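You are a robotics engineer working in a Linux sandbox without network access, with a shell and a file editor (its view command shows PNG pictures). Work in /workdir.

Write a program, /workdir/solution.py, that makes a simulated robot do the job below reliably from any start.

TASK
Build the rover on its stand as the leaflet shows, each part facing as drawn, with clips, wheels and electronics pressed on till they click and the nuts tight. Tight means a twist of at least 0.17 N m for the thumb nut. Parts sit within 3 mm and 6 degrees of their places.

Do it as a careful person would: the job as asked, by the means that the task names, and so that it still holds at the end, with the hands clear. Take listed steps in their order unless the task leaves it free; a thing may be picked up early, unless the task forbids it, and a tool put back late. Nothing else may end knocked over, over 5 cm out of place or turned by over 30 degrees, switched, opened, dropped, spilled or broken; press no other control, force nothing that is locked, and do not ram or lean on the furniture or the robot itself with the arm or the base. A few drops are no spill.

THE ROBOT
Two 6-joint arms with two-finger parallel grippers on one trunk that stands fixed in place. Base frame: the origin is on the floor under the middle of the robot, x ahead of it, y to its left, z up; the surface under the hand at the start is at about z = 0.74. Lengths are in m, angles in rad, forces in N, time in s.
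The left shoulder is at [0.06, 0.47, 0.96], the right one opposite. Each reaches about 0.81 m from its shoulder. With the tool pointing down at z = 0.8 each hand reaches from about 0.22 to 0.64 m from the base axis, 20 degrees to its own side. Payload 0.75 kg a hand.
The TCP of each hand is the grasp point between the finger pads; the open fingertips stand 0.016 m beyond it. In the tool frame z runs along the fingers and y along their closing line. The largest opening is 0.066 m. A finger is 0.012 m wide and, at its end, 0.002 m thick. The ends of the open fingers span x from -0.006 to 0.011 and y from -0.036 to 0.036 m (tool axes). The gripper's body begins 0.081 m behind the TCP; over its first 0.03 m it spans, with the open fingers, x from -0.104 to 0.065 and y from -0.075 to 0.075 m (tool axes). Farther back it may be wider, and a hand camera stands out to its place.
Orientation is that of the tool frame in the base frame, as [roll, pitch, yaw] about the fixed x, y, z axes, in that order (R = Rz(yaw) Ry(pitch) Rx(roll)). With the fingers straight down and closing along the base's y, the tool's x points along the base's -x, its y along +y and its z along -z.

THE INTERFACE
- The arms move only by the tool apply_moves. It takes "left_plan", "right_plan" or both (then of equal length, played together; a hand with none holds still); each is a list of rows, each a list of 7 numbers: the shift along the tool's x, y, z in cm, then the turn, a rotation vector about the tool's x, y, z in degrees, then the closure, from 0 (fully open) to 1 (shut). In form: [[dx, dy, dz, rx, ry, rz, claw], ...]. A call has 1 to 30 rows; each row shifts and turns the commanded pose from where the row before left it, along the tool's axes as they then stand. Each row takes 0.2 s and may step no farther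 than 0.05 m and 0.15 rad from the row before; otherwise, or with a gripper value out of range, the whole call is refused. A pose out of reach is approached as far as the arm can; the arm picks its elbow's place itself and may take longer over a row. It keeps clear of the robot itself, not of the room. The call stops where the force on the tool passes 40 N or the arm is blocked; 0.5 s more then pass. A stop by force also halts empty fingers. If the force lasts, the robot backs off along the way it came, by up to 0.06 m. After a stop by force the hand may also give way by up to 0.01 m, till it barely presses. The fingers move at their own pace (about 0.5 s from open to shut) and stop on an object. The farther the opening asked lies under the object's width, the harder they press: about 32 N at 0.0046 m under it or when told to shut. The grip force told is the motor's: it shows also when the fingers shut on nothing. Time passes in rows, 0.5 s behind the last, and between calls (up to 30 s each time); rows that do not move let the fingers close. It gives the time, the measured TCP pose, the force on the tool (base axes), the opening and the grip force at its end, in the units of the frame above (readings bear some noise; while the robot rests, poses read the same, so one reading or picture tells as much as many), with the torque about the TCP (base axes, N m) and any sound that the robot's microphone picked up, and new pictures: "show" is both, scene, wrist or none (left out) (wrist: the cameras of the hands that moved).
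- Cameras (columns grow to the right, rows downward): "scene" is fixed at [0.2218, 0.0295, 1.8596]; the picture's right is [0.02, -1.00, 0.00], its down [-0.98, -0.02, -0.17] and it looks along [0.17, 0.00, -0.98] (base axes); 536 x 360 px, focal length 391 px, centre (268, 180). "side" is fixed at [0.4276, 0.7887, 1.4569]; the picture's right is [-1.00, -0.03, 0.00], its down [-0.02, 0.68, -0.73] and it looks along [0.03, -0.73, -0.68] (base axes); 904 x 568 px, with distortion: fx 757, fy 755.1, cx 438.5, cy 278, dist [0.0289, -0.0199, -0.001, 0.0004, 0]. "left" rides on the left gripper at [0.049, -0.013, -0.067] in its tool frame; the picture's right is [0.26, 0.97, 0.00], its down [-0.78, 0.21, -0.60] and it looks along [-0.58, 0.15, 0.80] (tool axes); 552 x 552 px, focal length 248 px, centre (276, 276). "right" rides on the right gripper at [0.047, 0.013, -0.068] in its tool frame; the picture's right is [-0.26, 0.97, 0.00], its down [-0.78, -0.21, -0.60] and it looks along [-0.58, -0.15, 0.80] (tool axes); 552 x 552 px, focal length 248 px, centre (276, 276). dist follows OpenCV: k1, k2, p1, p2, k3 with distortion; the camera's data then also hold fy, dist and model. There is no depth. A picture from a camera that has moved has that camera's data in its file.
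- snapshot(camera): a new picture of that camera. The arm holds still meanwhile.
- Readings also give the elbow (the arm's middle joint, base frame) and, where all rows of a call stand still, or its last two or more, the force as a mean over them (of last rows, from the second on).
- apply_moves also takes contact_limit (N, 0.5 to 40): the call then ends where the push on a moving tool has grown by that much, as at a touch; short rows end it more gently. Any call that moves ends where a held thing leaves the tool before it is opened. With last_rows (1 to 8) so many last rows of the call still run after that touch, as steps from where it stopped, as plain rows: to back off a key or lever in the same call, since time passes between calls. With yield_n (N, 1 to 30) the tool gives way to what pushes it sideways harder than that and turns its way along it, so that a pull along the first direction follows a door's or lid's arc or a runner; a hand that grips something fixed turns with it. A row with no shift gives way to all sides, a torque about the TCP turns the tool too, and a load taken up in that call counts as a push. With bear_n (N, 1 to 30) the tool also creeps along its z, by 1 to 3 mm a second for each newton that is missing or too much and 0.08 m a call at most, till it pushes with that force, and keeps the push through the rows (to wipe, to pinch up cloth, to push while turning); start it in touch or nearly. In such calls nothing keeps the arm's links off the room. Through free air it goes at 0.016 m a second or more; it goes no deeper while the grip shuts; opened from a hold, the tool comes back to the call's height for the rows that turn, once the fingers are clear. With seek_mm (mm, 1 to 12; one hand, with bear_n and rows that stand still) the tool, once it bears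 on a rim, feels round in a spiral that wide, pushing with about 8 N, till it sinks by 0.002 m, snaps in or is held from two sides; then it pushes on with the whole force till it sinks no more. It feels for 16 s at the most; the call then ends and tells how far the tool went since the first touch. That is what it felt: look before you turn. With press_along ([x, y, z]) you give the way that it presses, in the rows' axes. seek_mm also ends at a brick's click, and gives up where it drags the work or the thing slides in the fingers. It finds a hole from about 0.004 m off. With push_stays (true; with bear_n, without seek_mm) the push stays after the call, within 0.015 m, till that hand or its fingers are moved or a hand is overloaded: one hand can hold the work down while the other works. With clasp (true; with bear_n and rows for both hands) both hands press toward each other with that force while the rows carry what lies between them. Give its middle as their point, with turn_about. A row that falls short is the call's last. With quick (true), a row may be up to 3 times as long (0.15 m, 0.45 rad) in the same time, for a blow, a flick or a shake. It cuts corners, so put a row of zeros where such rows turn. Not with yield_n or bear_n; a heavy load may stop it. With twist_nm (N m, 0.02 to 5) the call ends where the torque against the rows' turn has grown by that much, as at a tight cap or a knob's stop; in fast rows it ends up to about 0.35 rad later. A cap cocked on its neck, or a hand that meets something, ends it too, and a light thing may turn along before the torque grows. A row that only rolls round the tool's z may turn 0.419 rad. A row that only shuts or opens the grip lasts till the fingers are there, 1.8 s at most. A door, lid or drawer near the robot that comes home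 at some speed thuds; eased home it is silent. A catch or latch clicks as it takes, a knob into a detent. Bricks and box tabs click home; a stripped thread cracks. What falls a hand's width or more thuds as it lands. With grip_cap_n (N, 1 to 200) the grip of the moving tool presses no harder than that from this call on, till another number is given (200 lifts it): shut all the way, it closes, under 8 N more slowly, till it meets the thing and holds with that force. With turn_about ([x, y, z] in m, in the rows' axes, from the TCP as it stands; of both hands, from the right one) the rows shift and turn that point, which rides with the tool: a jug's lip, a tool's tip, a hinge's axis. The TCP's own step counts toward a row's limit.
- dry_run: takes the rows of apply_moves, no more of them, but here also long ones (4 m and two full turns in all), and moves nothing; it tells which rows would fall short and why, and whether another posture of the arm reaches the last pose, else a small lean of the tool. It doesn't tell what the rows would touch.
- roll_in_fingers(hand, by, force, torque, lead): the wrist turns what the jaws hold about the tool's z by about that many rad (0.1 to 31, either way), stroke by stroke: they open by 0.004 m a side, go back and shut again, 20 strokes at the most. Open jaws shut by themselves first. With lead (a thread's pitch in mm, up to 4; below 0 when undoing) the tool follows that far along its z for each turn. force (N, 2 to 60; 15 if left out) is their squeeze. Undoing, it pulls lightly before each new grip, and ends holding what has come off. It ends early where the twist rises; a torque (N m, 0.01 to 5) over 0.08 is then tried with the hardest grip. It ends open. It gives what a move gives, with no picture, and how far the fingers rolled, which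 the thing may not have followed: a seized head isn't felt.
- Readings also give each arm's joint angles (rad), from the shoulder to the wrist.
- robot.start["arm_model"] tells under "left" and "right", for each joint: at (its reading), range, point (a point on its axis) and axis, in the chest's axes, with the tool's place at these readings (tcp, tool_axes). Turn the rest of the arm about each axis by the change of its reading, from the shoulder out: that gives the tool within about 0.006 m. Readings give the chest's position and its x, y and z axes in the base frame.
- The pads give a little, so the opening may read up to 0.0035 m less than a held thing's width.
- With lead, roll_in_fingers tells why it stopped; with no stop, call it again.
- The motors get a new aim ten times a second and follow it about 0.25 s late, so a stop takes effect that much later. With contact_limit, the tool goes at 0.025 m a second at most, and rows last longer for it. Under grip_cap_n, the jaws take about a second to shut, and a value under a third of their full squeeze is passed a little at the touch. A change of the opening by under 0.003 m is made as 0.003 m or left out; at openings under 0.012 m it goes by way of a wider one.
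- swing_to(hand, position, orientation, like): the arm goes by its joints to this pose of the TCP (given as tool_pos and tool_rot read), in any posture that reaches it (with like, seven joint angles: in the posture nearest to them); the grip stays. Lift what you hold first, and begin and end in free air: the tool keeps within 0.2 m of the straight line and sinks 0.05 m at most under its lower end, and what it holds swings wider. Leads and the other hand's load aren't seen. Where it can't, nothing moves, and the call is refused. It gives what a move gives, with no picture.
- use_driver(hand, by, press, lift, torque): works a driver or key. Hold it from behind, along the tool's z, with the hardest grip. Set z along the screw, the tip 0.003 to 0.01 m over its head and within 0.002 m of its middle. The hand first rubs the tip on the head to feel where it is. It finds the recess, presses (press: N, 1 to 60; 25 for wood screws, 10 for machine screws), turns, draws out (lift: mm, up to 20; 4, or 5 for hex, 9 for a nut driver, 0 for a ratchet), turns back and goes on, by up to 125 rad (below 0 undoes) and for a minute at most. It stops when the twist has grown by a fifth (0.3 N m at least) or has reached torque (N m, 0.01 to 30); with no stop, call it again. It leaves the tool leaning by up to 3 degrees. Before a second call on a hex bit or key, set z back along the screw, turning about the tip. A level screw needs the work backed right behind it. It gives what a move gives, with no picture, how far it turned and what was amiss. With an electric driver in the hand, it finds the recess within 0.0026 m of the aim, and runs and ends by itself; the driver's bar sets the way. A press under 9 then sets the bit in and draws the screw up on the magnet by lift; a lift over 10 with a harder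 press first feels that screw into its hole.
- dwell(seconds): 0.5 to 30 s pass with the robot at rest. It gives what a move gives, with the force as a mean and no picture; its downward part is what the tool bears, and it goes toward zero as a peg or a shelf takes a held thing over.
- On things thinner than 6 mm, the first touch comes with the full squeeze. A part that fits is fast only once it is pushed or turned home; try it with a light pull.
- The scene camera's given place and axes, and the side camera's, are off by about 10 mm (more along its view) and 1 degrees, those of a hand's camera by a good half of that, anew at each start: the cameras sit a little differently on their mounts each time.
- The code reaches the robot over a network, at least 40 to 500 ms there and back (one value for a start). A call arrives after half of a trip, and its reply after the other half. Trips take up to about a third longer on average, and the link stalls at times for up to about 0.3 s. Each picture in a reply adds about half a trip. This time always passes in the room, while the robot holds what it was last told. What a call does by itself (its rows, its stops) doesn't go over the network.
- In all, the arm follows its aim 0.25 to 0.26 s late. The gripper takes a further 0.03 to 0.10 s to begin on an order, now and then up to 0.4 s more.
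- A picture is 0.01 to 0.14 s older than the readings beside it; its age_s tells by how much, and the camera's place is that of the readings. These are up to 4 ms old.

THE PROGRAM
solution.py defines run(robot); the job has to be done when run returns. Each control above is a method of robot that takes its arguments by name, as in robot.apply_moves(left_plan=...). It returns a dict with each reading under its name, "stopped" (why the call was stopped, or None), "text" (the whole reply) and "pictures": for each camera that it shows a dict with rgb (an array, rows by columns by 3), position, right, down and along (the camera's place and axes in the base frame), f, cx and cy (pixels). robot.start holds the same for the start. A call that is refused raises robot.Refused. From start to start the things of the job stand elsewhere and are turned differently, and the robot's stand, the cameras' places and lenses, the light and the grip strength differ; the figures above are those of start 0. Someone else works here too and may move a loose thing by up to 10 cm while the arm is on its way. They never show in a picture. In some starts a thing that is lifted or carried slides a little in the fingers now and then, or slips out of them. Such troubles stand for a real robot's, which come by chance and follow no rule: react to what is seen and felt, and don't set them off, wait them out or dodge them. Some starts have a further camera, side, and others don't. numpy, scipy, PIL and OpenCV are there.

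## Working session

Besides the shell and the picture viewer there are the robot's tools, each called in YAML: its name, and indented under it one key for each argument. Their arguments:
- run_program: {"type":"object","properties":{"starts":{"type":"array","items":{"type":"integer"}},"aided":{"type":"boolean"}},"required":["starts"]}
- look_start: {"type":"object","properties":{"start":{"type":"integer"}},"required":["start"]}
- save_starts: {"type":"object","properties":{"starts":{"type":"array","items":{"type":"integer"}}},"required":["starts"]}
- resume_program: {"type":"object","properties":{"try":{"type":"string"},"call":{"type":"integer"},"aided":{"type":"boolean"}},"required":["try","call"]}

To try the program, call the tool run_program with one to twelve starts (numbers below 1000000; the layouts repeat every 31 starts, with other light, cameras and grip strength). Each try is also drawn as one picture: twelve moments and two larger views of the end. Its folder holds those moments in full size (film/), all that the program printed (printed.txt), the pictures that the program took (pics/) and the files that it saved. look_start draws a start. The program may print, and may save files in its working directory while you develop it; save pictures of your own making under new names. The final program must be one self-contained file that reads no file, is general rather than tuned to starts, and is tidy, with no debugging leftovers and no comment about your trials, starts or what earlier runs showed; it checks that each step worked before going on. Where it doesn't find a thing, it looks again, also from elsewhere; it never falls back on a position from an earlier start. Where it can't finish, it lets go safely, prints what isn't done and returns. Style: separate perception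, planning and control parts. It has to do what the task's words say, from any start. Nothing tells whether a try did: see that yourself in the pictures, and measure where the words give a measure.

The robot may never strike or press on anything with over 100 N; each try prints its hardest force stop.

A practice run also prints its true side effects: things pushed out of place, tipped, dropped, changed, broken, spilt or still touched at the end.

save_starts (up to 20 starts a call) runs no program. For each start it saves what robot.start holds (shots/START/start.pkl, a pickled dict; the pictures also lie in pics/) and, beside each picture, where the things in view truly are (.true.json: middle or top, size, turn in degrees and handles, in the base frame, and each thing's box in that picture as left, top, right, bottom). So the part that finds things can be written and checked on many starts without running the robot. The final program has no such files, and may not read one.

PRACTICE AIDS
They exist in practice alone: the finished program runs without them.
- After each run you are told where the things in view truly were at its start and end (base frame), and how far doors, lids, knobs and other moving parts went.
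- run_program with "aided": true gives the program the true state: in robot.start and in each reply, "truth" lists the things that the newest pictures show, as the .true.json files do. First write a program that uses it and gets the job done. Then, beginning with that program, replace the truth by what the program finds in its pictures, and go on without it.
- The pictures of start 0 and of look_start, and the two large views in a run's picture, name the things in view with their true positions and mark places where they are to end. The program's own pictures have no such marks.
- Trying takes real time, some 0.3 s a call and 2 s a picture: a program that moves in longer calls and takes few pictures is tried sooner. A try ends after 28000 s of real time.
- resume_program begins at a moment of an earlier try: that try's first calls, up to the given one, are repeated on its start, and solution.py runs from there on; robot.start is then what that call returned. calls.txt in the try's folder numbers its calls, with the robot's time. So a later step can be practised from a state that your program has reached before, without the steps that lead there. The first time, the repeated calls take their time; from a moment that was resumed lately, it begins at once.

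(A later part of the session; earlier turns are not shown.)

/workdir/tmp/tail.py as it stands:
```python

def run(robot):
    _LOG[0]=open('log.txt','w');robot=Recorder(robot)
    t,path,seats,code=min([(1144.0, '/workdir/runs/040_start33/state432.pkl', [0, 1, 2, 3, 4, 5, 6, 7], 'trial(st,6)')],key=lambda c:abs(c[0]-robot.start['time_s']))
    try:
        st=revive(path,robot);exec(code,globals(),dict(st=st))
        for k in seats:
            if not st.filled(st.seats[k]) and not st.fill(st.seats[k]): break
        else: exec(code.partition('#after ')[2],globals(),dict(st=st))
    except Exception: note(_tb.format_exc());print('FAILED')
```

```bash
cd /workdir && cat src/h_job.py src/j_build.py
```

```text
# ======================================================================================
# The job
# ======================================================================================

class Station:
    """Both arms and their map: looking and getting about."""

    def __init__(self, robot):
        self.robot = robot
        self.arms = [Arm(robot, hand) for hand in HANDS]
        self.world = World([arm.calibration for arm in self.arms])

    def router(self, arm):
        return Router(arm.chain, arm.bodies(), Room(self.world.obstacles()))

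    def go(self, arm, q, **options):
        """Takes an arm to a posture by a free way, after sending the other one home."""
        for other in self.arms:
            if other is not arm and np.abs(other.posture() - other.home).max() > 0.2 and q is not arm.home:
                self.go(other, other.home)
        legs = self.router(arm).route(arm.posture(), q)
        if legs is None:
            raise Trouble("no free way")
        if not arm.travel(legs, **options):
            raise Trouble("the arm was stopped on its way")

    def view(self, arm, target, distance, direction=-EZ, roll=None):
        """A picture of a point from about that far and that direction, or None if there is no such place."""
        router = self.router(arm)
        for q in viewpoints(arm.chain, arm.calibration.mount(), target, distance, direction, arm.posture(), roll)[:60]:
            if router.margin([q], 25) >= 25:
                self.go(arm, q, still=2, show="wrist")
                return arm.picture()
        return None

    def look(self, arm, focus=None, thorough=False):
        """Updates what the hand holds and where the arm is from a new picture. Returns it and the parts' qualities."""
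        picture = arm.picture()
        if arm.held:
            arm.held.absences = (arm.held.absences + 1) * (arm.held.follow(picture, self.world.parts) < 0.22)
            if arm.held.absences: note_look(self, arm, picture, focus); note("LOAD UNSEEN")  #D
            if arm.slipped() or arm.held.absences > 1:
                raise Trouble(f"the {arm.held.kind.name} has slipped")
        qualities = self.world.observe(picture, focus, thorough)
        note_look(self, arm, picture, focus)  #D
        return picture, qualities

    def overview(self, by_hand):
        """Pictures of the whole table, from the fixed cameras or from high up with the hands' ones."""
        if by_hand:
            views = [self.view(arm, np.array([520, 0, TABLE_Z]), 480, unit(0.45 * EX - EZ)) for arm in self.arms]
            return [picture for picture in views if picture]
        for arm in self.arms:
            arm.swing(arm.home)
        cameras = [name for name in ("scene", "side") if name in self.robot.start["pictures"]]
        return [Picture(self.robot.snapshot(camera=name)["pictures"][name]) for name in cameras]

    def get_bearings(self, by_hand):
        """Finds the leaflet and the stand, and calibrates both arms on the stand."""
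        pictures = self.overview(by_hand)
        leaflet = self.world.of(LEAFLET)[0] if self.world.of(LEAFLET) else find_leaflet(pictures)
        stand = leaflet and find_stand(pictures, [leaflet])
        if not stand:
            raise Trouble("the leaflet and the stand are not to be seen")
        note("leaflet", leaflet.T[:3, 3], "stand", stand.T[:3, 3])  #D
        self.world.parts = [leaflet, stand]
        self.world.table = np.vstack([stand.middle(), apply(leaflet.T, [(0, -200, 0), (0, 200, 0)])])
        for arm in self.arms:
            outward = unit((stand.middle() - arm.chain.shoulder) * [1, 1, 0])
            aside = np.cross(EZ, outward)
            views = [(260, 0.3, 0, 0), (230, 0.4, 0.5, 1.3), (230, 0.4, -0.5, -1.3), (230, 1.0, 0, 0), (220, 0.7, 0, 2.6)]
            pictures = [self.view(arm, stand.middle(), distance, unit(out * outward + side * aside - EZ), roll)
                        for distance, out, side, roll in views]
            pictures = [picture for picture in pictures if picture]
            arm.calibration.find_fingers(pictures)
            for picture in pictures:
                picture.screen()
                quality = follow_up(picture, stand, 80, [leaflet])
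                note("stand view", round(quality, 2), gap(picture.T, arm.calibration.camera(picture.reading)))  #D
                if quality > 0.4:
                    self.world.register(picture, 2, [stand])
                    self.world.adjust(5)
            if sum(sighting.calibration is arm.calibration for sighting in self.world.sightings) < 2:
                self.world.sightings = []
                raise Trouble("the stand is not where it seemed to be")

    def survey(self, round_number):
        """Pictures of the whole table; later rounds look from nearer and from other sides."""
        xs, ys, distance = ((290, 450, 600, 720), (70, 270, 470), 290)
        if round_number:
            xs, ys, distance = ((270, 400, 530, 660), (30 + 40 * round_number, 220, 380, 540), 215)
        pictures = []
        for arm in self.arms[::-1]:
            side = np.sign(arm.chain.shoulder[1])
            for row, y in enumerate(ys):
                for x in xs[::(-1) ** row]:
                    direction = unit([0.35 * bool(round_number), (0, 0.35, -0.35)[round_number] * side, -1])
                    pictures.append(self.view(arm, np.array([x, y * side, TABLE_Z]), distance, direction))
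        return [picture for picture in pictures if picture]

    def missing(self):
        """How many parts and holders of each kind are not on the map, the large ones first."""
        counts = {kind: KIT.get(kind, 1) - len(self.world.of(kind)) - sum(arm.holds(kind) for arm in self.arms)
                  for kind in sorted([*KIT, *HOLDERS], key=lambda kind: -kind.shape.radius)}
        return {kind: count for kind, count in counts.items() if count > 0}

    def take_stock(self, needed, rounds=(0, 1, 2)):
        """Looks over the table till all parts of the needed kinds are on the map."""
        for round_number in rounds:
            if not set(needed) & set(self.missing()):
                return
            finder = Finder(self.world, self.survey(round_number))
            finder.tighten(reach=6)
            for kind, count in self.missing().items():
                if finder.find(kind, count) and kind in (CHASSIS, DECK, MOTOR):
                    finder.tighten()
            finder.tighten()

    def nearest_arm(self, point):
        return min(self.arms, key=lambda arm: norm(point - arm.chain.shoulder) + 500 * bool(arm.held))

    def search_around(self, spot, doubted=None):
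        """Looks around a place from several sides, and enters what is missing from the map there.

        A doubted part stays on the map only if two of the pictures show it.
        """
        arm, target = self.nearest_arm(spot), np.array([*spot[:2], TABLE_Z])
        outward = unit((target - arm.chain.shoulder) * [1, 1, 0])
        shifts = [70 * rot(a * DEG * EZ) @ outward for a in (0, 120, 240)]
        pictures = [self.view(arm, target + shift, 225, unit(0.45 * outward - shift / 200 - EZ)) for shift in shifts]
        finder = Finder(self.world, [picture for picture in pictures + [self.view(arm, target, 180)] if picture])
        finder.tighten()
        readings = [sighting.reading for sighting in self.world.sightings if sighting.part is doubted]
        if doubted and sum(picture.reading is reading for picture in finder.pictures for reading in readings) < 2:
            self.world.remove(doubted)
        for kind, count in self.missing().items():
            finder.find(kind, count)
        finder.tighten()

    def update_map(self):
        """Finds again the parts that are not fast and that pictures no longer show in their places."""
        for part in list(self.world.parts):
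            if part.kind in KIT and not part.fast and part.absences >= 3:
                self.search_around(part.middle(), part)


class Builder(Handler):
    """Works through the leaflet."""

    def __init__(self, robot):
        super().__init__(robot)
        self.seats = [seat for step in assembly_steps() for seat in step]
        self.clearings, self.searches, self.prepared, self.retired = collections.Counter(), 0, False, False

    def host_pose(self, kind):
        """Where a host is, or where it will be."""
        seated = [part for part in self.world.of(kind) if not part.loose()]
        seat = next((seat for seat in self.seats if seat.kind is kind), None)
        return seated[0].T if seated else self.host_pose(seat.host) @ seat.T

    def goals(self, seats):
        return [Stop(self.host_pose(seat.host), seat) for seat in seats]

    def filled(self, seat):
        return any(part.seat is seat and part.fast for part in self.world.parts)

    def open_seats(self, kind):
        return [seat for seat in self.seats if seat.kind is kind and not self.filled(seat)]

    def holder(self):
        return next((arm for arm in self.arms if arm.held), None)

    def put_aside(self, part, keep_out=(), depth=0):
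        """Moves a part to a free place from which it can later go to its seat."""
        goals = self.goals(self.open_seats(part.kind))
        _, visits = plan_transfers(self.world, self.arms, part, goals, aside=True, keep_out=keep_out)
        if not visits:
            self.rescue(part, depth)
            raise Trouble(f"there was no way to put the {part.kind.name} aside")
        if self.make_way(part, visits[:2], keep_out, depth + 1):
            self.take(visits[0], part)
            self.park(visits[1])

    def rescue(self, part, depth=0):
        """Looks closely at a part for which there is no plan; if it is still there, fetches it to a better place."""
        self.search_around(part.middle(), part)
        visits = plan_fetch(self.world, self.arms, part) if part in self.world.parts and part.loose() else []
        if visits and self.make_way(part, visits, (), depth + 1):
            self.fetch(visits[0], part)

    def make_way(self, part, visits, keep_out=(), depth=0):
        """True if nothing is in the way of the visits; otherwise it puts one thing aside."""
        blockers = [blocker for visit in visits for blocker in visit.blockers if blocker is not part]
        if blockers and depth > 2:
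            raise Trouble("too many things are in the way")
        if blockers:
            self.put_aside(blockers[0], [*keep_out, *(thing for visit in visits for thing in visit.space(part.kind))], depth)
        return not blockers

    def endangered(self, part):
        """Whether a loose part lies where the rover is to be, or where it will be out of the hands' reach in its turn."""
        kinds, stand = [seat.kind for seat in self.seats], self.world.of(STAND)[0]
        earlier = self.seats[:kinds.index(part.kind)]
        if not earlier or norm(part.middle() - stand.middle()) > 260:
            return False
        if clearance(part.solid(), Thing(rover_shadow(len(earlier) >= kinds.index(WHEEL)), stand.T)) < 8:
            return True
        fixed = [thing for thing in self.world.obstacles() if thing.part is None or not thing.part.loose()]
        rover = [Thing(seat.kind.body, self.host_pose(seat.host) @ seat.T) for seat in earlier if not self.filled(seat)]
        return plan_pinch(self.arms, part, fixed + rover)[0] >= plan_pinch(self.arms, part, fixed)[0] + 4

    def clear_stand(self):
        """True if no loose part is endangered by the rover; otherwise it puts one aside, in four tries at most."""
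        for part in self.world.parts:
            if part.loose() and self.clearings[part] < 4:
                self.clearings[part] += 1
                if self.endangered(part):
                    self.put_aside(part)
                    return False
                self.clearings[part] = 4
        return True

    def choose(self, seat):
        """The part that is easiest to bring to a seat, and the visits for that. One that sits there amiss comes first."""
        if not self.candidates(seat):
            self.take_stock([seat.kind])
        best, goals = (np.inf, [], None), self.goals([seat])
        for part in sorted(self.candidates(seat), key=lambda part: part.middle()[1] * np.sign(seat.T[0, 3])):
            if best[0] > 2 * Transfers.TRANSFER:
                best = min(best, (*plan_transfers(self.world, self.arms, part, goals), part), key=lambda entry: entry[0])
        if not best[1]:
            for part in self.candidates(seat):
                self.rescue(part)
            raise Trouble(f"no {seat.kind.name} could be brought to its seat")
        return best[2], best[1]

    def candidates(self, seat):
        parts = self.world.of(seat.kind)
        return [part for part in parts if part.seat is seat] or [part for part in parts if part.loose()]

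    def put(self, visit):
        if visit.stop.seat:
            self.mount(visit)
        else:
            self.park(visit)

    def go_on_with(self, arm, seat):
        """Finds a new way for a part that is still in a hand."""
        load, due = arm.held, arm.held.kind is seat.kind
        goals = self.goals([seat] if due else self.open_seats(load.kind))
        visits = []
        if not load.absences and not arm.slipped():
            visits = plan_transfers(self.world, self.arms, load, goals, arm, load.refused or not due)[1]
        if visits and not visits[0].blockers:
            self.put(visits[0])
        else:
            self.unload(arm)

    def advance(self, seat):
        """Makes one transfer toward filling a seat."""
        if self.holder():
            return self.go_on_with(self.holder(), seat)
        self.update_map()
        for part in self.world.parts:
            if part.seat is seat and seat.fix in ("screw", "squeeze"):
                return self.screw(part) if seat.fix == "screw" else self.squeeze(part)
        if self.clear_stand():
            part, visits = self.choose(seat)
            if self.make_way(part, visits):
                if visits[1].stop.seat and part.kind in (CHASSIS, DECK) and part.loose():
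                    self.rehearse(visits[1])
                self.take(visits[0], part)
                self.put(visits[1])

    def recover(self):
        """Gets the empty hands clear after a trouble, and looks for a part that has left the fingers."""
        for arm in self.arms:
            if arm.lost:
                arm.relax()
            if arm.held:
                arm.set_opening(0)
            dropped = arm.held is not None and not arm.gripping()
            if dropped:
                arm.held = None
            if arm.held is None and arm.closure == 1:
                arm.set_opening(arm.opening + 10)
                arm.glide(pose(30 * EZ) @ arm.tool())
                arm.set_opening(max(arm.opening, 35))
            if dropped:
                self.search_around(apply(arm.tool(), PAD))

    def persist(self, step, done, patience):
        """Repeats a step till it has done its work, recovering from so many troubles. Returns whether it has."""
        troubled = False
        for _ in range(patience + 20):
            if done() or patience < 0:
                break
            try:
                if troubled:
                    self.recover()
                troubled = False
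                step()
            except (Trouble, self.robot.Refused) as trouble:
                print(f"Trouble: {trouble}")
                note("TROUBLE", trouble)  #D
                troubled, patience = True, patience - 1
            if not troubled: checkpoint(self)  #D
        return done()

    def fill(self, seat):
        return self.persist(lambda: self.advance(seat), lambda: self.filled(seat), 8)

    def prepare(self):
        """Calibrates the arms and maps the table. A nut may lie hidden under the deck till that is taken away."""
        if not self.world.sightings:
            self.searches += 1
            self.get_bearings(self.searches % 2 == 0)
        self.take_stock([*KIT, PEG_PLATE, SOCKET_BLOCK], (0, 1))
        self.take_stock(set(KIT) - {NUT}, (2,))
        self.prepared = True

    def retire(self):
        """Lays down what a hand still holds, and takes both hands away from the table."""
        self.recover()
        if self.holder():
            self.unload(self.holder())
        for arm in self.arms:
            self.go(arm, arm.home)
        self.retired = True

    def work(self):
        """Builds the rover as far as it can, and tells what is not done."""
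        if self.persist(self.prepare, lambda: self.prepared, 3):
            all(self.fill(seat) for seat in self.seats)
        self.persist(self.retire, lambda: self.retired, 2)
        undone = [seat.kind.name for seat in self.seats if not self.filled(seat)]
        print("Not done: " + ", ".join(undone) if undone else "The rover is built.")


def run(robot):
    Builder(robot).work()
```

```bash
cd /workdir && cat src/f_planning.py src/f_transfer.py
```

```text
# ======================================================================================
# Planning: room around the hand, routes and viewpoints
# ======================================================================================

FAR = 30.0


def clearance(a, b):
    """The least distance between two things (below 0 if they overlap), or FAR if it is more."""
    to_a = inv(a.T) @ b.T
    spheres = a.shape.distances(apply(to_a, b.shape.centres)) - b.shape.radii
    near_a, near_b = (spheres < FAR).any(1), (spheres < FAR).any(0)
    if not near_a.any():
        return FAR
    least = FAR
    for shape, chosen, points in ((a.shape, near_a, apply(to_a, b.shape.probes)),
                                  (b.shape, near_b, apply(inv(to_a), a.shape.probes))):
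        centres, radii = shape.centres[chosen], shape.radii[chosen, None]
        low, high = np.maximum((centres - radii).min(0), shape.low), np.minimum((centres + radii).max(0), shape.high)
        points = points[((points > low - least) & (points < high + least)).all(1)]
        if len(points):
            least = min(least, float(shape.distances(points, chosen).min()))
    return least


class Room:
    """Tells how much room moving things have among obstacles."""

    def __init__(self, obstacles):
        self.obstacles = obstacles
        corners = [apply(thing.T, thing.shape.corners) for thing in obstacles]
        self.low, self.high = np.array([c.min(0) for c in corners]), np.array([c.max(0) for c in corners])

    def around(self, thing, enough=-np.inf):
        """The least distance to an obstacle; the search ends early once it is under enough."""
        corners = apply(thing.T, thing.shape.corners)
        apart = np.maximum(self.low - corners.max(0), corners.min(0) - self.high).max(1)
        least = FAR
        for number in np.argsort(apart):
            if apart[number] >= least or least < enough:
                break
            least = min(least, clearance(thing, self.obstacles[number]))
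        return least

    def within(self, thing, distance):
        """The obstacles that are nearer than a distance, and how near."""
        corners = apply(thing.T, thing.shape.corners)
        apart = np.maximum(self.low - corners.max(0), corners.min(0) - self.high).max(1)
        pairs = [(self.obstacles[k], clearance(thing, self.obstacles[k])) for k in np.flatnonzero(apart < distance)]
        return [(obstacle, room) for obstacle, room in pairs if room < distance]


def height_over_table(thing):
    return float((thing.shape.corners @ thing.T[2, :3]).min() + thing.T[2, 3] - TABLE_Z)


def straight(chain, T, shift, step=8.0):
    """Postures that move the tool from a pose along a line, as nearly as the joints allow."""
    shares = np.linspace(0, 1, max(2, int(np.ceil(norm(shift) / step)) + 1))
    poses = np.repeat(T[None], len(shares), 0)
    poses[:, :3, 3] += shares[:, None] * shift
    q = chain.solve(poses)
    q[:, [3, 5]] = np.unwrap(q[:, [3, 5]], axis=0)
    return np.clip(q, chain.LOW + 1e-6, chain.HIGH - 1e-6)


def sweep(start, end, step=20.0):
    """Postures on the way from one to another, about a step apart at the hand."""
    length = np.abs(end - start) @ [600, 600, 500, 150, 250, 110]
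    return start + (end - start) * np.linspace(0, 1, int(length / step) + 2)[:, None]


class Router:
    """Finds free ways for a hand and what it holds. Bodies are things placed in the tool's frame."""

    RISES = (0, 45, 90, 150, 230)

    def __init__(self, chain, bodies, room):
        self.chain, self.bodies, self.room = chain, bodies, room

    def margin(self, postures, enough):
        least = FAR
        for T in self.chain.tool(np.array(postures)):
            for body in self.bodies:
                moved = Thing(body.shape, T @ body.T)
                least = min(least, height_over_table(moved), self.room.around(moved, enough))
            if least < enough:
                break
        return least

    def headroom(self, T, shift):
        """The least room around the bodies as they shift from a pose and then rise."""
        way = [shift / 2] + [shift + rise * EZ for rise in range(0, 100, 12)]
        return min(self.room.around(Thing(body.shape, pose(step) @ T @ body.T)) for step in way for body in self.bodies)

    def sidestep(self, T):
        """The shift that takes the bodies out from under what would keep them from rising."""
        shifts = [length * rot(k * 30 * DEG * EZ) @ EX + 3 * EZ for length in (12, 24, 40, 60) for k in range(12)]
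        return max(shifts, key=lambda shift: min(self.headroom(T, shift), 7) - norm(shift) / 25)

    def exits(self, q, safe):
        """Ways up from a posture that come no nearer to anything than is safe, or than it is already."""
        T, needed, ways = self.chain.tool(q), min(self.margin([q], -5) - 1.5, safe), []
        for rise in self.RISES:
            way = np.vstack([q, straight(self.chain, T, rise * EZ, 15)[1:]]) if rise else q[None]
            if rise and (np.abs(np.diff(way, axis=0)).max() > 0.6 or self.margin(way[len(ways[-1]):], needed) < needed):
                break
            ways.append(way)
        return ways

    def route(self, start, end):
        """Legs from one posture to another, or None."""
        for (safe, wanted), folded in itertools.product(((5, 22), (5, 9), (0, 9), (-3, 4)), (False, True)):
            pairs = itertools.product(self.exits(start, safe), self.exits(end, safe))
            for up, down in sorted(pairs, key=lambda pair: len(pair[0]) + len(pair[1])):
                stops = [up[-1], down[-1]]
                if folded:
                    stops[1:1] = [np.r_[q[0], -0.55, 1.9, q[3:]] for q in stops]
                if self.margin(stops, wanted) < wanted:
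                    continue
                if all(self.margin(sweep(a, b), wanted) >= wanted for a, b in zip(stops, stops[1:])):
                    return [leg for leg in [up, *zip(stops, stops[1:]), down[::-1]] if len(leg) > 1]
        return None


def search_pattern(way, span, pitch):
    """Offsets across a direction at which to feel for a seat, in widening rings, and turns for a part with a wide span."""
    R, turn = turn_onto(EZ, way), 1.6 / span if span > 40 else 0.0
    offsets = [R @ [np.sin(a), np.cos(a), 0] * ring * pitch for ring, count in enumerate((1, 6, 10))
               for a in np.arange(count) * 2 * np.pi / count]
    offsets.sort(key=lambda offset: round(norm(offset) - 0.3 * abs(offset[2]) - 0.1 * offset[2], 1))
    centred = [(offsets[0], share * turn) for share in ((0, 0, 1, -1) if turn else (0, 0))]
    return centred + list(zip(offsets[1:], itertools.cycle((0, turn / 2, -turn / 2))))


def viewpoints(chain, mount, target, distance, direction, near, roll=None):
    """Postures, the best first, in which the camera has a point in the clear part of its picture."""
    aim = mount[:3, :3] @ unit([0, -0.38, 1])
    leans = [rot(lean * DEG * np.array([np.cos(a), np.sin(a), 0])) for lean in (0, 10, 20, 30, 42, 55)
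             for a in np.arange(12 if lean else 1) * np.pi / 6]
    rolls = turns(2, np.arange(18) * np.pi / 9) @ turn_onto(aim, EZ)
    R = (turn_onto(EZ, direction) @ np.array(leans)[:, None] @ rolls).reshape(-1, 3, 3)
    poses = np.repeat(np.eye(4)[None], len(R), 0)
    poses[:, :3, :3], poses[:, :3, 3] = R, target - R @ (aim * distance + mount[:3, 3])
    q = chain.solve(poses)
    cost = chain.strain(q) + 2.5 * np.arccos(np.clip(R @ aim @ unit(direction), -1, 1))
    cost += 0.1 * np.abs(q - near).sum(1) if roll is None else 0.6 * np.abs(q[:, 5] - roll)
    return [q[k] for k in np.argsort(cost) if np.isfinite(cost[k])]


# ======================================================================================
# Planning: grasps, and chains of transfers that bring a part to its seat
# ======================================================================================

STROKE_STEP = 8 * DEG


class Grasp:
    """One way to pinch a kind of part; T is the tool's pose in the part's frame."""

    def __init__(self, T, width, cost):
        self.T, self.width, self.cost = T, width, cost
        self.opening = min(OPENING, round(width + 11))


@functools.lru_cache(maxsize=None)
def grasps_of(kind, pinches=None):
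    grasps, itself = [], Thing(kind.body, np.eye(4))
    for (middle, axis, width, cost), sign, step in itertools.product(pinches or kind.pinches, SIDES, range(72)):
        y, z = sign * np.array(axis), rot(step * 5 * DEG * np.array(axis)) @ turn_onto(EX, np.array(axis)) @ EY
        R = np.c_[np.cross(y, z), y, z]
        grasp = Grasp(pose(middle - R @ PAD, R), width, cost)
        if kind is WHEEL and z[2] > -0.6 or kind.axle is EZ and sign < 0:
            continue
        if (clearance(Thing(gripper_shape("left", grasp.opening), grasp.T), itself) > 0.6
                and clearance(Thing(gripper_shape("left", round(width)), grasp.T), itself) > -0.8):
            grasps.append(grasp)
    return grasps


class Stop:
    """A pose in which a part is taken up or put down: on the table, or in a seat on a host at a known pose.

    becomes: the stop into which a part sinks when it is let go here.
    """

    def __init__(self, T, seat=None, twists=(0,), becomes=None):
        self.T, self.seat, self.twists, self.becomes = T if seat is None else T @ seat.T, seat, twists, becomes or self
        self.way = -EZ if seat is None else T[:3, :3] @ seat.way
        self.out = -self.way * (25 if seat is None else seat.depth + 5)

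    def poses(self, kind):
        """The part's poses that will do here, and their costs. Closing fingers may twist a loose part a little."""
        poses = [spin(angle * EZ, apply(self.T, kind.shape.centre)) @ self.T @ kind.symmetries for angle in self.twists]
        return np.vstack(poses), np.repeat(np.abs(self.twists) * 15, len(kind.symmetries))


def stop_of(part):
    """The stop at which a part is now."""
    if part.seat:
        return Stop(part.T @ inv(part.seat.T), part.seat)
    return Stop(part.T, None, np.arange(-2, 3) * 7 * DEG if part.kind.axle is None else (0,))


def parking_spots(kind, obstacles, table, shoulders):
    """Roomy places on the table: some that both arms reach, and some that suit each one."""
    cell, corner = 5.0, np.array([150.0, -750.0])
    free = np.zeros((300, 150), np.uint8)

    def paint(points, value):
        cv2.fillConvexPoly(free, cv2.convexHull(np.rint((points[:, :2] - corner) / cell).astype(np.int32)), value)

    paint(table, 1)
    inside = cv2.distanceTransform(free, cv2.DIST_L2, 5) * cell
    free[:] = 1
    for thing in obstacles:
        paint(apply(thing.T, thing.shape.corners), 0)
    room = np.minimum(cv2.distanceTransform(free, cv2.DIST_L2, 5) * cell, np.where(inside > 0, inside + 25, 0))
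    spots = np.moveaxis(np.mgrid[:300, :150][::-1], 0, -1) * cell + corner
    reach = np.linalg.norm(spots[..., None, :] - np.array(shoulders)[:, :2], axis=-1)
    least = np.sort(kind.shape.high - kind.shape.low)[1] / 2 + 8
    worth = np.where(room > least, np.minimum(room - kind.shape.radius, 35), -np.inf)
    chosen = []
    for awkward, count in ((reach.max(-1) - 540, 4), (np.abs(reach[..., 0] - 430) - 60, 3), (np.abs(reach[..., 1] - 430) - 60, 3)):
        score = worth - 0.4 * np.maximum(awkward, 0) - 0.02 * np.abs(spots[..., 1])
        for _ in range(count):
            best = np.unravel_index(score.argmax(), score.shape)
            if np.isfinite(score[best]):
                chosen.append(spots[best])
                score = np.where(np.linalg.norm(spots - spots[best], axis=-1) < 45, -np.inf, score)
    return chosen


def parking_stops(kind, spots):
    stops = []
    for spot, (number, rest) in itertools.product(spots, enumerate(kind.rests)):
        for T in kind.headings(rest, 18):
            stops.append(Stop(placed(T, *spot, 0)))
            if number in kind.leans:
                stops.append(Stop(kind.grounded(stops[-1].T @ spin(kind.leans[number], kind.shape.centre)), becomes=stops[-1]))
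    return stops


class Visit:
    """A hand at a stop: with which grasp, in which tool pose, and which loose parts are in its way."""

    def __init__(self, stop, arm, grasp, T, blockers):
        self.stop, self.arm, self.grasp, self.T, self.blockers = stop, arm, grasp, T, blockers

    def space(self, kind):
        """What the hand and the part take up there."""
        return [Thing(gripper_shape(self.arm.hand, self.grasp.opening), self.T), Thing(kind.body, self.stop.T)]


class Transfers:
    """Searches for the cheapest chain of transfers, testing for collisions only what seems worth it.

    Stops come in the order: start, parking stops, goals. A hold is an arm with a grasp.
    """

    TRANSFER, BLOCKER, UNTESTED = 3.0, 7.0, 0.3

    def __init__(self, kind, holds, start, parking, goals, room, keep_out):
        self.kind, self.holds, self.room, self.keep_out = kind, holds, room, keep_out
        self.stops, self.goals = [start] + parking + goals, len(goals)
        self.becomes = np.array([self.stops.index(stop.becomes) for stop in self.stops])
        self.grips = np.array([grasp.T for _, grasp in holds])
        self.cost = [self.estimate(stop) + self.UNTESTED for stop in self.stops]
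        self.edges, self.tested, self.fits = np.array([cost.min(0) for cost in self.cost]), {}, {}
        self.prices = np.array([grasp.cost for _, grasp in holds]) + self.TRANSFER

    def estimate(self, stop):
        """The cost of each symmetry and hold at a stop, as far as reach and the table decide it."""
        poses, extra = stop.poses(self.kind)
        tools = poses[:, None] @ self.grips
        cost = np.full(tools.shape[:2], np.inf, np.float32)
        for arm in {arm for arm, _ in self.holds}:
            usable = [a is arm and (grasp.cost < CARRY_ONLY or not stop.seat) for a, grasp in self.holds]
            chosen = (tools[..., 2, 2] < -0.4) & (np.abs(tools[..., 2, 1]) < 0.3) & usable
            T = tools[chosen]
            raised = T.copy()
            raised[:, :3, 3] += stop.out + 8 * EZ
            q, above = arm.chain.solve(T), arm.chain.solve(raised)
            bulk = np.vstack([solid.corners for solid in gripper_shape(arm.hand, 30).solids[4:]])
            height = (T[:, 2, :3] @ bulk.T).min(1, initial=np.inf) + T[:, 2, 3] - TABLE_Z
            sight = unit(PAD - arm.calibration.mount()[:3, 3])
            own = (arm.chain.strain(q) + arm.chain.strain(above) / 2 + 1.5 * (1 + T[:, 2, 2]) + 10 * T[:, 2, 1] ** 2
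                   + (0.2 if stop.seat is None else 0.6) * (1 - (T[:, 2, :3] @ sight) ** 2))
            for failed in arm.failures:
                own = own + 2 * np.exp(-(((T - failed) * [1.7, 1.7, 1.7, 0.025]) ** 2).sum((1, 2)))
            cost[chosen] = np.where((height > 6) & (np.abs(q - above).max(1) < 0.8), own, np.inf)
        return cost + extra[:, None]

    def toll(self, things, least, room):
        """The cost of tight room around things, and the loose parts that touch them. At worst they may graze the stand."""
        cost, blockers = 0.0, set()
        for thing in things:
            for obstacle, distance in room.within(thing, 8):
                if distance >= least:
                    cost = max(cost, 1.5 * ((8 - distance) / 8) ** 2)
                elif obstacle.part is not None and obstacle.part.loose():
                    blockers.add(obstacle.part)
                elif obstacle.part is not None and obstacle.part.kind is STAND and distance > least - 4.5:
                    cost = max(cost, 6 + least - distance)
                else:
                    return np.inf, set()
        return cost + self.BLOCKER * len(blockers), blockers

    def test(self, number, symmetry, hold):
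        stop, (arm, grasp) = self.stops[number], self.holds[hold]
        if number not in self.fits:
            parked = [Thing(self.kind.body, stop.T)] if 0 < number < len(self.stops) - self.goals else []
            self.fits[number] = self.toll(parked, 5, self.room)
            self.cost[number] += self.fits[number][0] + self.toll(parked, 8, self.keep_out)[0]
            self.edges[number] = self.cost[number].min(0)
            return
        T, shape = stop.poses(self.kind)[0][symmetry] @ grasp.T, gripper_shape(arm.hand, grasp.opening)
        height = height_over_table(Thing(shape, T))
        cost, blockers = np.inf, set()
        if height > 0.7:
            cost, blockers = self.toll([Thing(shape, pose(rise * EZ) @ T) for rise in (0, 18, 45)], 1.0, self.room)
        self.cost[number][symmetry, hold] += cost + 0.3 * max(0.0, 3 - height) - self.UNTESTED
        self.edges[number, hold] = self.cost[number][:, hold].min()
        self.tested[number, symmetry, hold] = Visit(stop, arm, grasp, T, blockers | self.fits[number][1])

    def cheapest(self, in_hand, fewest):
        """The cost and the stop and hold of each visit of the best chain by the costs known so far."""
        reached, rounds, best = np.r_[0, np.full(len(self.stops) - 1, np.inf)], [], (np.inf, [])
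        for count in range(1, 5):
            taking = reached[:, None] + self.edges[self.becomes]
            if in_hand and count == 1:
                taking[0] = np.r_[0, np.full(len(self.holds) - 1, np.inf)]
            origin = taking.argmin(0)
            putting = taking.min(0) + self.prices + self.edges
            rounds.append((origin, putting.argmin(1)))
            reached = putting.min(1)
            stop = len(self.stops) - self.goals + reached[-self.goals:].argmin()
            if count >= fewest and reached[stop] < best[0]:
                best = (reached[stop], [])
                for origins, holds in rounds[::-1]:
                    hold = holds[stop]
                    best[1][:0] = [(self.becomes[origins[hold]], hold), (stop, hold)]
                    stop = origins[hold]
            reached[0] = reached[-self.goals:] = np.inf
            if reached.min() + self.TRANSFER > best[0]:
                break
        return best

    def search(self, in_hand=False, fewest=1):
        """The cost and the visits of the best chain. in_hand: the first hold has the part already."""
        for _ in range(2500):
            cost, chain = self.cheapest(in_hand, fewest)
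            keys = [(stop, self.cost[stop][:, hold].argmin(), hold) for stop, hold in chain[in_hand:]]
            open_keys = [key for key in keys if key not in self.tested]
            if not open_keys:
                return cost, [self.tested[key] for key in keys]
            for key in open_keys:
                self.test(*key)
        return np.inf, []


def plan_pinch(arms, part, obstacles, pinches=None):
    """The cost and the visits for pinching a part where it is, among these obstacles."""
    holds = [(arm, grasp) for arm in arms for grasp in grasps_of(part.kind, pinches)]
    stop, room = stop_of(part), Room(obstacles)
    return Transfers(part.kind, holds, stop, [], [stop], room, room).search()


def plan_fetch(world, arms, part):
    """The visits for catching a part across its middle at any heading, with the fingers clear of it till they shut."""
    spot = Part(SPOT, pose([*part.middle()[:2], max(part.middle()[2], TABLE_Z + 8)]))
    return plan_pinch(arms, spot, world.obstacles(part) + [Thing(part.body, part.T)])[1]


def plan_transfers(world, arms, part, goals, holder=None, aside=False, keep_out=()):
    """The visits that bring a part to one of the goals. holder: the arm that has it; aside: by way of the table."""
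    holds = [(arm, grasp) for arm in arms for grasp in grasps_of(part.kind)]
    if holder:
        holds.insert(0, (holder, Grasp(inv(part.T), part.width, 0)))
    obstacles, keep_out = world.obstacles(part), [*world.unsafe(), *keep_out]
    start, rooms = Stop(np.eye(4)) if holder else stop_of(part), (Room(obstacles), Room(keep_out))
    cost, visits = (np.inf, []) if aside else Transfers(part.kind, holds, start, [], goals, *rooms).search(bool(holder))
    if cost > 2 * Transfers.TRANSFER + 1:
        shoulders = [arm.chain.shoulder for arm in arms]
        spots = parking_spots(part.kind, obstacles + keep_out, world.table, shoulders)
        search = Transfers(part.kind, holds, start, parking_stops(part.kind, spots), goals, *rooms)
        cost, visits = search.search(bool(holder), 1 + aside)
        if cost > 3 * Transfers.TRANSFER + 10:
            fixed = [thing for thing in obstacles if thing.part is None or not thing.part.loose()]
            spots += parking_spots(part.kind, fixed + keep_out, world.table, shoulders)[:4]
            search = Transfers(part.kind, holds, start, parking_stops(part.kind, spots), goals, *rooms)
            cost, visits = search.search(bool(holder), 1 + aside)
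    note("plan", part.kind.name, round(float(cost), 1), *[f"| {v.arm.hand[0]} w{v.grasp.width:.0f} {v.stop.T[:3, 3].round()} tilt {angle_between(v.T[:3, 2], -EZ) / DEG:.0f} {[b.kind.name for b in v.blockers] or ''}" for v in visits])  #D
    return cost, visits


def plan_unloading(world, arm):
    """A tool pose in which a load, however it hangs in the fingers, is just over a free place; or None."""
    obstacles, tool = world.obstacles(), arm.tool()
    router = Router(arm.chain, arm.bodies(), Room(obstacles))
    spots = parking_spots(arm.held.kind, obstacles + world.unsafe(), world.table, [arm.chain.shoulder] * 2)
    for spot, yaw in itertools.product(spots, (0, 30, -30, 60, -60, 90, -90, 135, -135, 180)):
        T = spin(yaw * DEG * EZ) @ tool
        height = min(height_over_table(Thing(body.shape, T @ body.T)) for body in arm.bodies())
        T = pose([*spot - apply(T @ arm.held.T, arm.held.shape.centre)[:2], 2 - height]) @ T
        q = arm.chain.solve(np.array([T, pose(20 * EZ) @ T]))
        if arm.chain.allows(q).all() and router.margin(q, 1) >= 1:
            return T
    return None


def plan_stroke(world, arms, nut):
    """The arm and its tool's poses, a step of turning apart and in the nut's frame, for the best stroke to screw it on."""
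    room, best = Room(world.obstacles(nut)), (np.inf, None, None)
    for arm, grasp in itertools.product(arms, grasps_of(NUT)):
        if grasp.T[2, 2] > -0.45 or grasp.cost:
            continue
        tools = np.array([spin(-k * STROKE_STEP * EZ) @ pose(EZ) @ grasp.T for k in range(70)])
        q = arm.chain.solve(nut.T @ tools)
        strain = np.maximum(arm.chain.strain(q), arm.chain.strain(arm.chain.solve(pose(30 * EZ) @ nut.T @ tools)))

        @functools.lru_cache(maxsize=None)
        def clear(k, opening, rise):
            return room.around(Thing(gripper_shape(arm.hand, opening), pose(rise * EZ) @ nut.T @ tools[k]), 1.5) >= 1.5

        windows = [(5 / (j - i) ** 0.7 + strain[i:j + 1].mean() + 0.2 * strain[i:j + 1].max() + 1 + grasp.T[2, 2], i, j)
                   for i in range(45) for j in range(i + 3, i + 26) if np.abs(np.diff(q[i:j + 1], axis=0)).max() < 0.4]
        for cost, i, j in sorted(windows):
            if cost >= best[0]:
                break
            if all(clear(k % 45, 24, -1) and clear(k % 45, 32, 9) for k in range(i, j + 1)) and clear(i, 32, -1):
                best = (cost, arm, tools[i:j + 1])
    note("stroke", round(best[0], 2), best[1] and (best[1].hand, len(best[2]), round(angle_between(best[2][0][:3, 2], -EZ) / DEG)))  #D
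    return best[1:]
```

```bash
cd /workdir && cat tmp/probes.py tmp/lg.sh; ls runs | tail -40; python3 tmp/probes.py 042 | cut -c1-220
```

```text
import glob,re,sys,numpy as np,collections
v=collections.defaultdict(list);pin=collections.defaultdict(list)
for f in sorted(glob.glob(f'runs/{sys.argv[1]}_start*/log.txt')):
    n=0;kind=''
    for l in open(f,errors='ignore'):
        if '] plan ' in l: kind=' '.join(l.split('] plan ')[1].split('|')[0].split()[:-1])
        if '] settle' in l: n=0;pin[kind].append(np.array(re.search(r'pinch at \[([^\]]*)',l)[1].split(),float))
        if '] probe' in l: n+=1
        if '] seated' in l or 'does not go home' in l: v[kind].append(n if 'seated' in l else -n);n=0
for k,x in v.items(): print(k,len(x),dict(sorted(collections.Counter(x).items())),'pinch',np.mean(pin[k],0).round(1),np.std(pin[k],0).round(1))
#!/bin/bash
# lg.sh RUN[:S] [from] [to] : the log without perception chatter
r=${1%%:*}; s='*'; [[ $1 == *:* ]] && s=${1##*:}
f=$(ls -d /workdir/runs/$(printf %03d $((10#$r)))_start$s|head -1)/log.txt
grep -avE "\] (observe|load|opening|examine|found|stand view|fingers|spoked)" $f | awk -v a=${2:-0} -v b=${3:-99999} '{n=substr($1,2)+0; if($1!~/^\[[0-9]/ || (n>=a&&n<=b)) print}' | sed -E 's/ [0-9]+s cpu[0-9]+\]/]/; s/  +/ /g' | cut -c1-220
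032_start23
033_start23
034_start23
035_start23
036_start23
037_start23
038_start35
038_start45
038_start46
038_start47
038_start49
038_start51
038_start52
038_start53
039_start52
040_start31
040_start32
040_start33
040_start38
040_start44
040_start48
040_start55
040_start56
040_start58
040_start59
040_start60
040_start61
041_start33
042_start62
042_start64
042_start65
042_start66
042_start67
042_start68
042_start70
042_start71
042_start72
042_start75
042_start90
042_start92
chassis 12 {1: 9, 2: 1, 3: 1, 4: 1} pinch [ 3.1 -0.  11.6] [0.7 0.1 0.7]
battery 12 {1: 5, 2: 6, 4: 1} pinch [ 2.7 -0.  11.3] [0.7 0.1 0.7]
motor 23 {1: 11, 2: 4, 3: 1, 4: 1, 5: 1, 6: 3, 8: 1, 10: 1} pinch [ 2.8 -0.  11.6] [0.8 0.3 0.8]
clip 20 {1: 18, 2: 2} pinch [ 2.9 -0.  11.5] [0.7 0.2 0.7]
wheel 27 {-18: 9, 1: 18} pinch [ 2.9 -0.1 11.7] [0.7 0.2 0.6]
spacer 34 {-21: 1, -19: 1, -18: 3, 1: 16, 2: 11, 4: 1, 9: 1} pinch [ 3.1  0.  11.5] [1.  0.3 1. ]
upper deck 3 {1: 1, 2: 1, 3: 1} pinch [ 2.6  0.  11.7] [0.7 0.1 0.5]
thumb nut 12 {1: 8, 2: 3, 3: 1} pinch [ 3.1 -0.1 12. ] [1.1 0.1 0.9]
board 3 {1: 1, 5: 1, 8: 1} pinch [ 2.6 -0.  11.3] [0.9 0.  1. ]
beacon 3 {1: 3} pinch [ 3.2  0.1 10.4] [0.3 0.1 1.1]
sensor 3 {1: 2, 2: 1} pinch [ 2.7 -0.  11.4] [0.7 0.1 0.9]
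```

```bash
cd /workdir && cat dev/head.py dev/t_full.py dev/t_meas.py res.py; cat dev/lib.py
```

```text
import pickle as _pickle, os as _os, time as _time, sys as _sys, traceback as _tb
np.set_printoptions(precision=2,suppress=True,linewidth=220)
_LOG=[None];_CALLS=[0];_T0=_time.process_time();_SIM=[0]
def note(*a):
    s=f'[{_CALLS[0]} {_SIM[0]:.0f}s cpu{_time.process_time()-_T0:.0f}] '+' '.join(str(x) for x in a)
    if _LOG[0]: _LOG[0].write(s+'\n');_LOG[0].flush()
    else: print(s)
_MOVES=[]
def note_move(arm,q,way): _MOVES.append((_CALLS[0],arm.hand,q,way,arm.reading,arm.command,arm.force,arm.trim.copy()))
class Recorder:
    def __init__(s,robot):
        s.robot=robot;s.start=robot.start;s.Refused=robot.Refused;s.f=open('tape.pkl','wb');s.dump('start',{},robot.start)
    def dump(s,name,k,r):
        r=dict(r)
        if name!='start' and r.get('pictures'): r['pictures']={c:{a:(cv2.imencode('.png',b)[1] if a=='rgb' else b) for a,b in p.items()} for c,p in r['pictures'].items()}
        _pickle.dump((_CALLS[0],name,k,r),s.f);s.f.flush()
    def __getattr__(s,name):
        def call(**k):
            _CALLS[0]+=1
            r=getattr(s.robot,name)(**k);_SIM[0]=r.get('time_s',_SIM[0]);s.dump(name,k,r);return r
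        return call
def read_tape(path):
    out=[]
    with open(path,'rb') as f:
        while True:
            try: out.append(_pickle.load(f))
            except (EOFError,_pickle.UnpicklingError): return out
def unpack(r):
    r=dict(r)
    if r.get('pictures'): r['pictures']={c:{a:(cv2.imdecode(b,1) if a=='rgb' and b.ndim<3 else b) for a,b in p.items()} for c,p in r['pictures'].items()}
    return r
class Replay:
    class Refused(Exception): pass
    class End(BaseException): pass
    def __init__(s,path,at=None):
        s.tape=read_tape(path+'/tape.pkl');s.start=s.tape[0][3];s.k=0
        if at is not None: s.k=[t[0] for t in s.tape].index(at)
    def __getattr__(s,name):
        def call(**k):
            s.k+=1
            if s.k>=len(s.tape): raise s.End()
            n,nm,kk,r=s.tape[s.k];_CALLS[0]=n;_SIM[0]=r.get('time_s',_SIM[0])
            assert nm==name,(n,nm,name)
            return unpack(r)
        return call
class _P(_pickle.Pickler):
    def persistent_id(s,o):
        if isinstance(o,(Recorder,Replay)): return ('robot',)
        if isinstance(o,Kind): return ('kind',o.name)
        if isinstance(o,type) and globals().get(o.__name__) is o and o.__module__==Kind.__module__: return ('class',o.__name__)
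        if isinstance(o,Shape):
            for k in globals().values():
                if isinstance(k,Kind):
                    if k.shape is o: return ('shape',k.name)
                    if k.body is o: return ('body',k.name)
    def reducer_override(s,o):
        if type(o).__module__==Kind.__module__ and not isinstance(o,type) and hasattr(o,'__dict__') and globals().get(type(o).__name__) is type(o):
            import copyreg
            return copyreg._reconstructor,(type(o),object,None),o.__dict__
        return NotImplemented
def save_state(o,path):
    with open(path,'wb') as f: _P(f).dump((_CALLS[0],o))
def load_state(path,robot=None):
    kinds={k.name:k for k in globals().values() if isinstance(k,Kind)}
    class U(_pickle.Unpickler):
        def persistent_load(s,p):
            return robot if p[0]=='robot' else globals()[p[1]] if p[0]=='class' else kinds[p[1]] if p[0]=='kind' else getattr(kinds[p[1]],p[0])
    n,o=U(open(path,'rb')).load();_CALLS[0]=n;return o
def note_look(st,arm,picture,focus):
    if not _LOG[0]: return
    _os.makedirs('looks',exist_ok=True)
    things=[Part(p.kind,p.T) for p in st.world.parts if picture.share_seen(p)>0.1 and norm(p.middle()-picture.T[:3,3])<350]
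    if arm.held: things.append(Part(arm.held.kind,picture.T@inv(arm.calibration.mount())@arm.held.T))
    save_state((picture.T,picture.f,picture.centre,arm.hand,picture.opening,arm.calibration.mount(),things,arm.held is not None),f'looks/{_CALLS[0]}.pkl')
def checkpoint(st):
    if _LOG[0]: save_state(st,f'state{_CALLS[0]}.pkl');note('checkpoint',sum(st.filled(s) for s in st.seats))
def revive(path,robot):
    st=load_state(path,robot);st.__class__=Builder;old=getattr(st,'seats',[]);st.seats=[x for step in assembly_steps() for x in step]
    st.__dict__.setdefault('clearings',collections.Counter());st.__dict__.setdefault('searches',0);st.world.__dict__.setdefault('around_deck',[]);st.prepared=True;st.retired=False
    for p in st.world.parts+[s.part for s in st.world.sightings]:
        p.__dict__.setdefault('levels',None);p.__dict__.setdefault('absences',0);p.__dict__.setdefault('turned',0);p.__dict__.setdefault('fast',p.seat is not None)
        if p.seat is not None and p.seat not in st.seats: p.seat=min([x for x in st.seats if x.kind is p.kind],key=lambda x:norm((x.T-p.seat.T)[:3,3]))
    for a in st.arms:
        c=a.calibration
        for k,v in dict(aim=a.reading,bias=np.zeros(3),sounds='',failures=[]).items(): a.__dict__.setdefault(k,v)
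        if not hasattr(a,'told'): a.restart(a.command,True)
        if a.bias.ndim==1: a.bias=np.eye(4)
        if not hasattr(c,'local'): c.local,c.local_doubt,c.locality=np.zeros(6),np.diag(c.LOCAL_SPREAD**2),np.zeros(6)
    return st
def run(robot):
    _LOG[0]=open('log.txt','w');robot=Recorder(robot)
    st=Builder(robot)
    try:
        st.work()
        if st.world.of(CHASSIS) and st.world.of(CHASSIS)[0].seat and not st.holder():
            measure(st)
            for a in st.arms: st.go(a,a.home)
    except Exception: note(_tb.format_exc());print('FAILED')
def measure(st,kinds=None):
    ch=st.world.of(CHASSIS)[0];pics=[]
    for arm in st.arms:
        side=np.sign(arm.chain.shoulder[1])
        for d,t in (((0,0,-1),(0,50*side,0)),((0.5,-0.6*side,-0.7),(0,40*side,0)),((0.9,0,-0.6),(0,50*side,0))):
            p=st.view(arm,ch.middle()+t,150,unit(d))
            if p: st.world.observe(p,ch,True);note_look(st,arm,p,ch);pics.append(p)
    for part in st.world.parts:
        if part.seat is None or (kinds and part.kind not in kinds): continue
        host=st.world.of(part.seat.host)[0];nom=part.kind.nearest(host.T@part.seat.T,part.T)
        res=[]
        for yaw in (-6,0,6):
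            t=Part(part.kind,spin(yaw*DEG*EZ,part.middle())@nom)
            f=Fit([(p,t) for p in pics],[Tie(t,3,5*DEG)],[o for o in st.world.parts if o is not part]).run(8,400)
            res.append((f.quality(t)[0],t.T))
        q,T=max(res,key=lambda e:e[0])
        note('MEASURE',part.kind.name,part.seat.T[:3,3],round(q,2),gap(inv(host.T)@nom,inv(host.T)@part.kind.nearest(T,nom))*[1,1,1,57,57,57])
#!/usr/bin/env python3
# res.py RUN:CALL:SEATS[:code] ... : dev build that resumes from saved states (picked by sim time); SEATS = slice or list
import sys,glob,os,re
cases=[]
for a in sys.argv[1:]:
    run,call,seats,*code=a.split(':',3);d=glob.glob('/workdir/runs/%03d_*'%int(run.split('_')[0])+(run.split('_')[1] if '_' in run else ''))[0]
    t=[float(l.split()[1]) for l in open(d+'/calls.txt') if l.split() and l.split()[0]==call][0]
    seats=[int(x) for x in seats.split(',')] if ',' in seats else list(range(int(seats)))
    cases.append((t,f'{d}/state{call}.pkl',seats,code[0] if code else 'pass'));print(os.path.basename(d),call,t)
open('/workdir/tmp/tail.py','w').write(f'''
def run(robot):
    _LOG[0]=open('log.txt','w');robot=Recorder(robot)
    t,path,seats,code=min({cases!r},key=lambda c:abs(c[0]-robot.start['time_s']))
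    try:
        st=revive(path,robot);exec(code,globals(),dict(st=st))
        for k in seats:
            if not st.filled(st.seats[k]) and not st.fill(st.seats[k]): break
        else: exec(code.partition('#after ')[2],globals(),dict(st=st))
    except Exception: note(_tb.format_exc());print('FAILED')
''')
os.system('cd /workdir && ./build.sh dev/t_meas.py tmp/tail.py')
import sys,pickle,json,os,time,glob
sys.path[:0]=['/workdir/tmp']
for f in sorted(glob.glob('/workdir/src/*.py')): exec(compile(open(f).read(),f,'exec'))
exec(compile(open('/workdir/dev/head.py').read(),'head','exec'))
from mont import mont
from lst2 import things as truth
np.set_printoptions(precision=2,suppress=True,linewidth=200)
def overlay(p,outs,sc=2,size=None,pad=25,label=''):
    uv=np.vstack([p.project(o.points()) for o in outs]+[np.zeros((0,2))])
    if not len(uv): uv=np.array([[200,200],[300,300.]])
    c=(uv.min(0)+uv.max(0))/2;half=np.ptp(uv,axis=0).max()/2+pad
    if size: sc=size/(2*half)
    M=np.array([[sc,0,-(c[0]-half)*sc],[0,sc,-(c[1]-half)*sc]])
    im=cv2.warpAffine(p.rgb[...,::-1].copy(),M,(int(2*half*sc+.5),)*2,flags=cv2.INTER_CUBIC)
    for o in outs:
        if not len(o.index):continue
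        t=o.misses(0.9)[1]
        for q,tt in zip(p.project(o.points())@M[:,:2].T+M[:,2],t):
            cv2.circle(im,tuple((q*16).astype(int)),10,(0,255,0) if tt>0.3 else (0,0,255),-1,cv2.LINE_AA,4)
    cv2.putText(im,'%s %s'%(label,' '.join('%.2f'%o.quality() for o in outs[:4])),(5,20),0,0.6,(0,255,255),2)
    return im
def start(s): return pickle.load(open(f'/workdir/shots/{s}/start.pkl','rb'))
```

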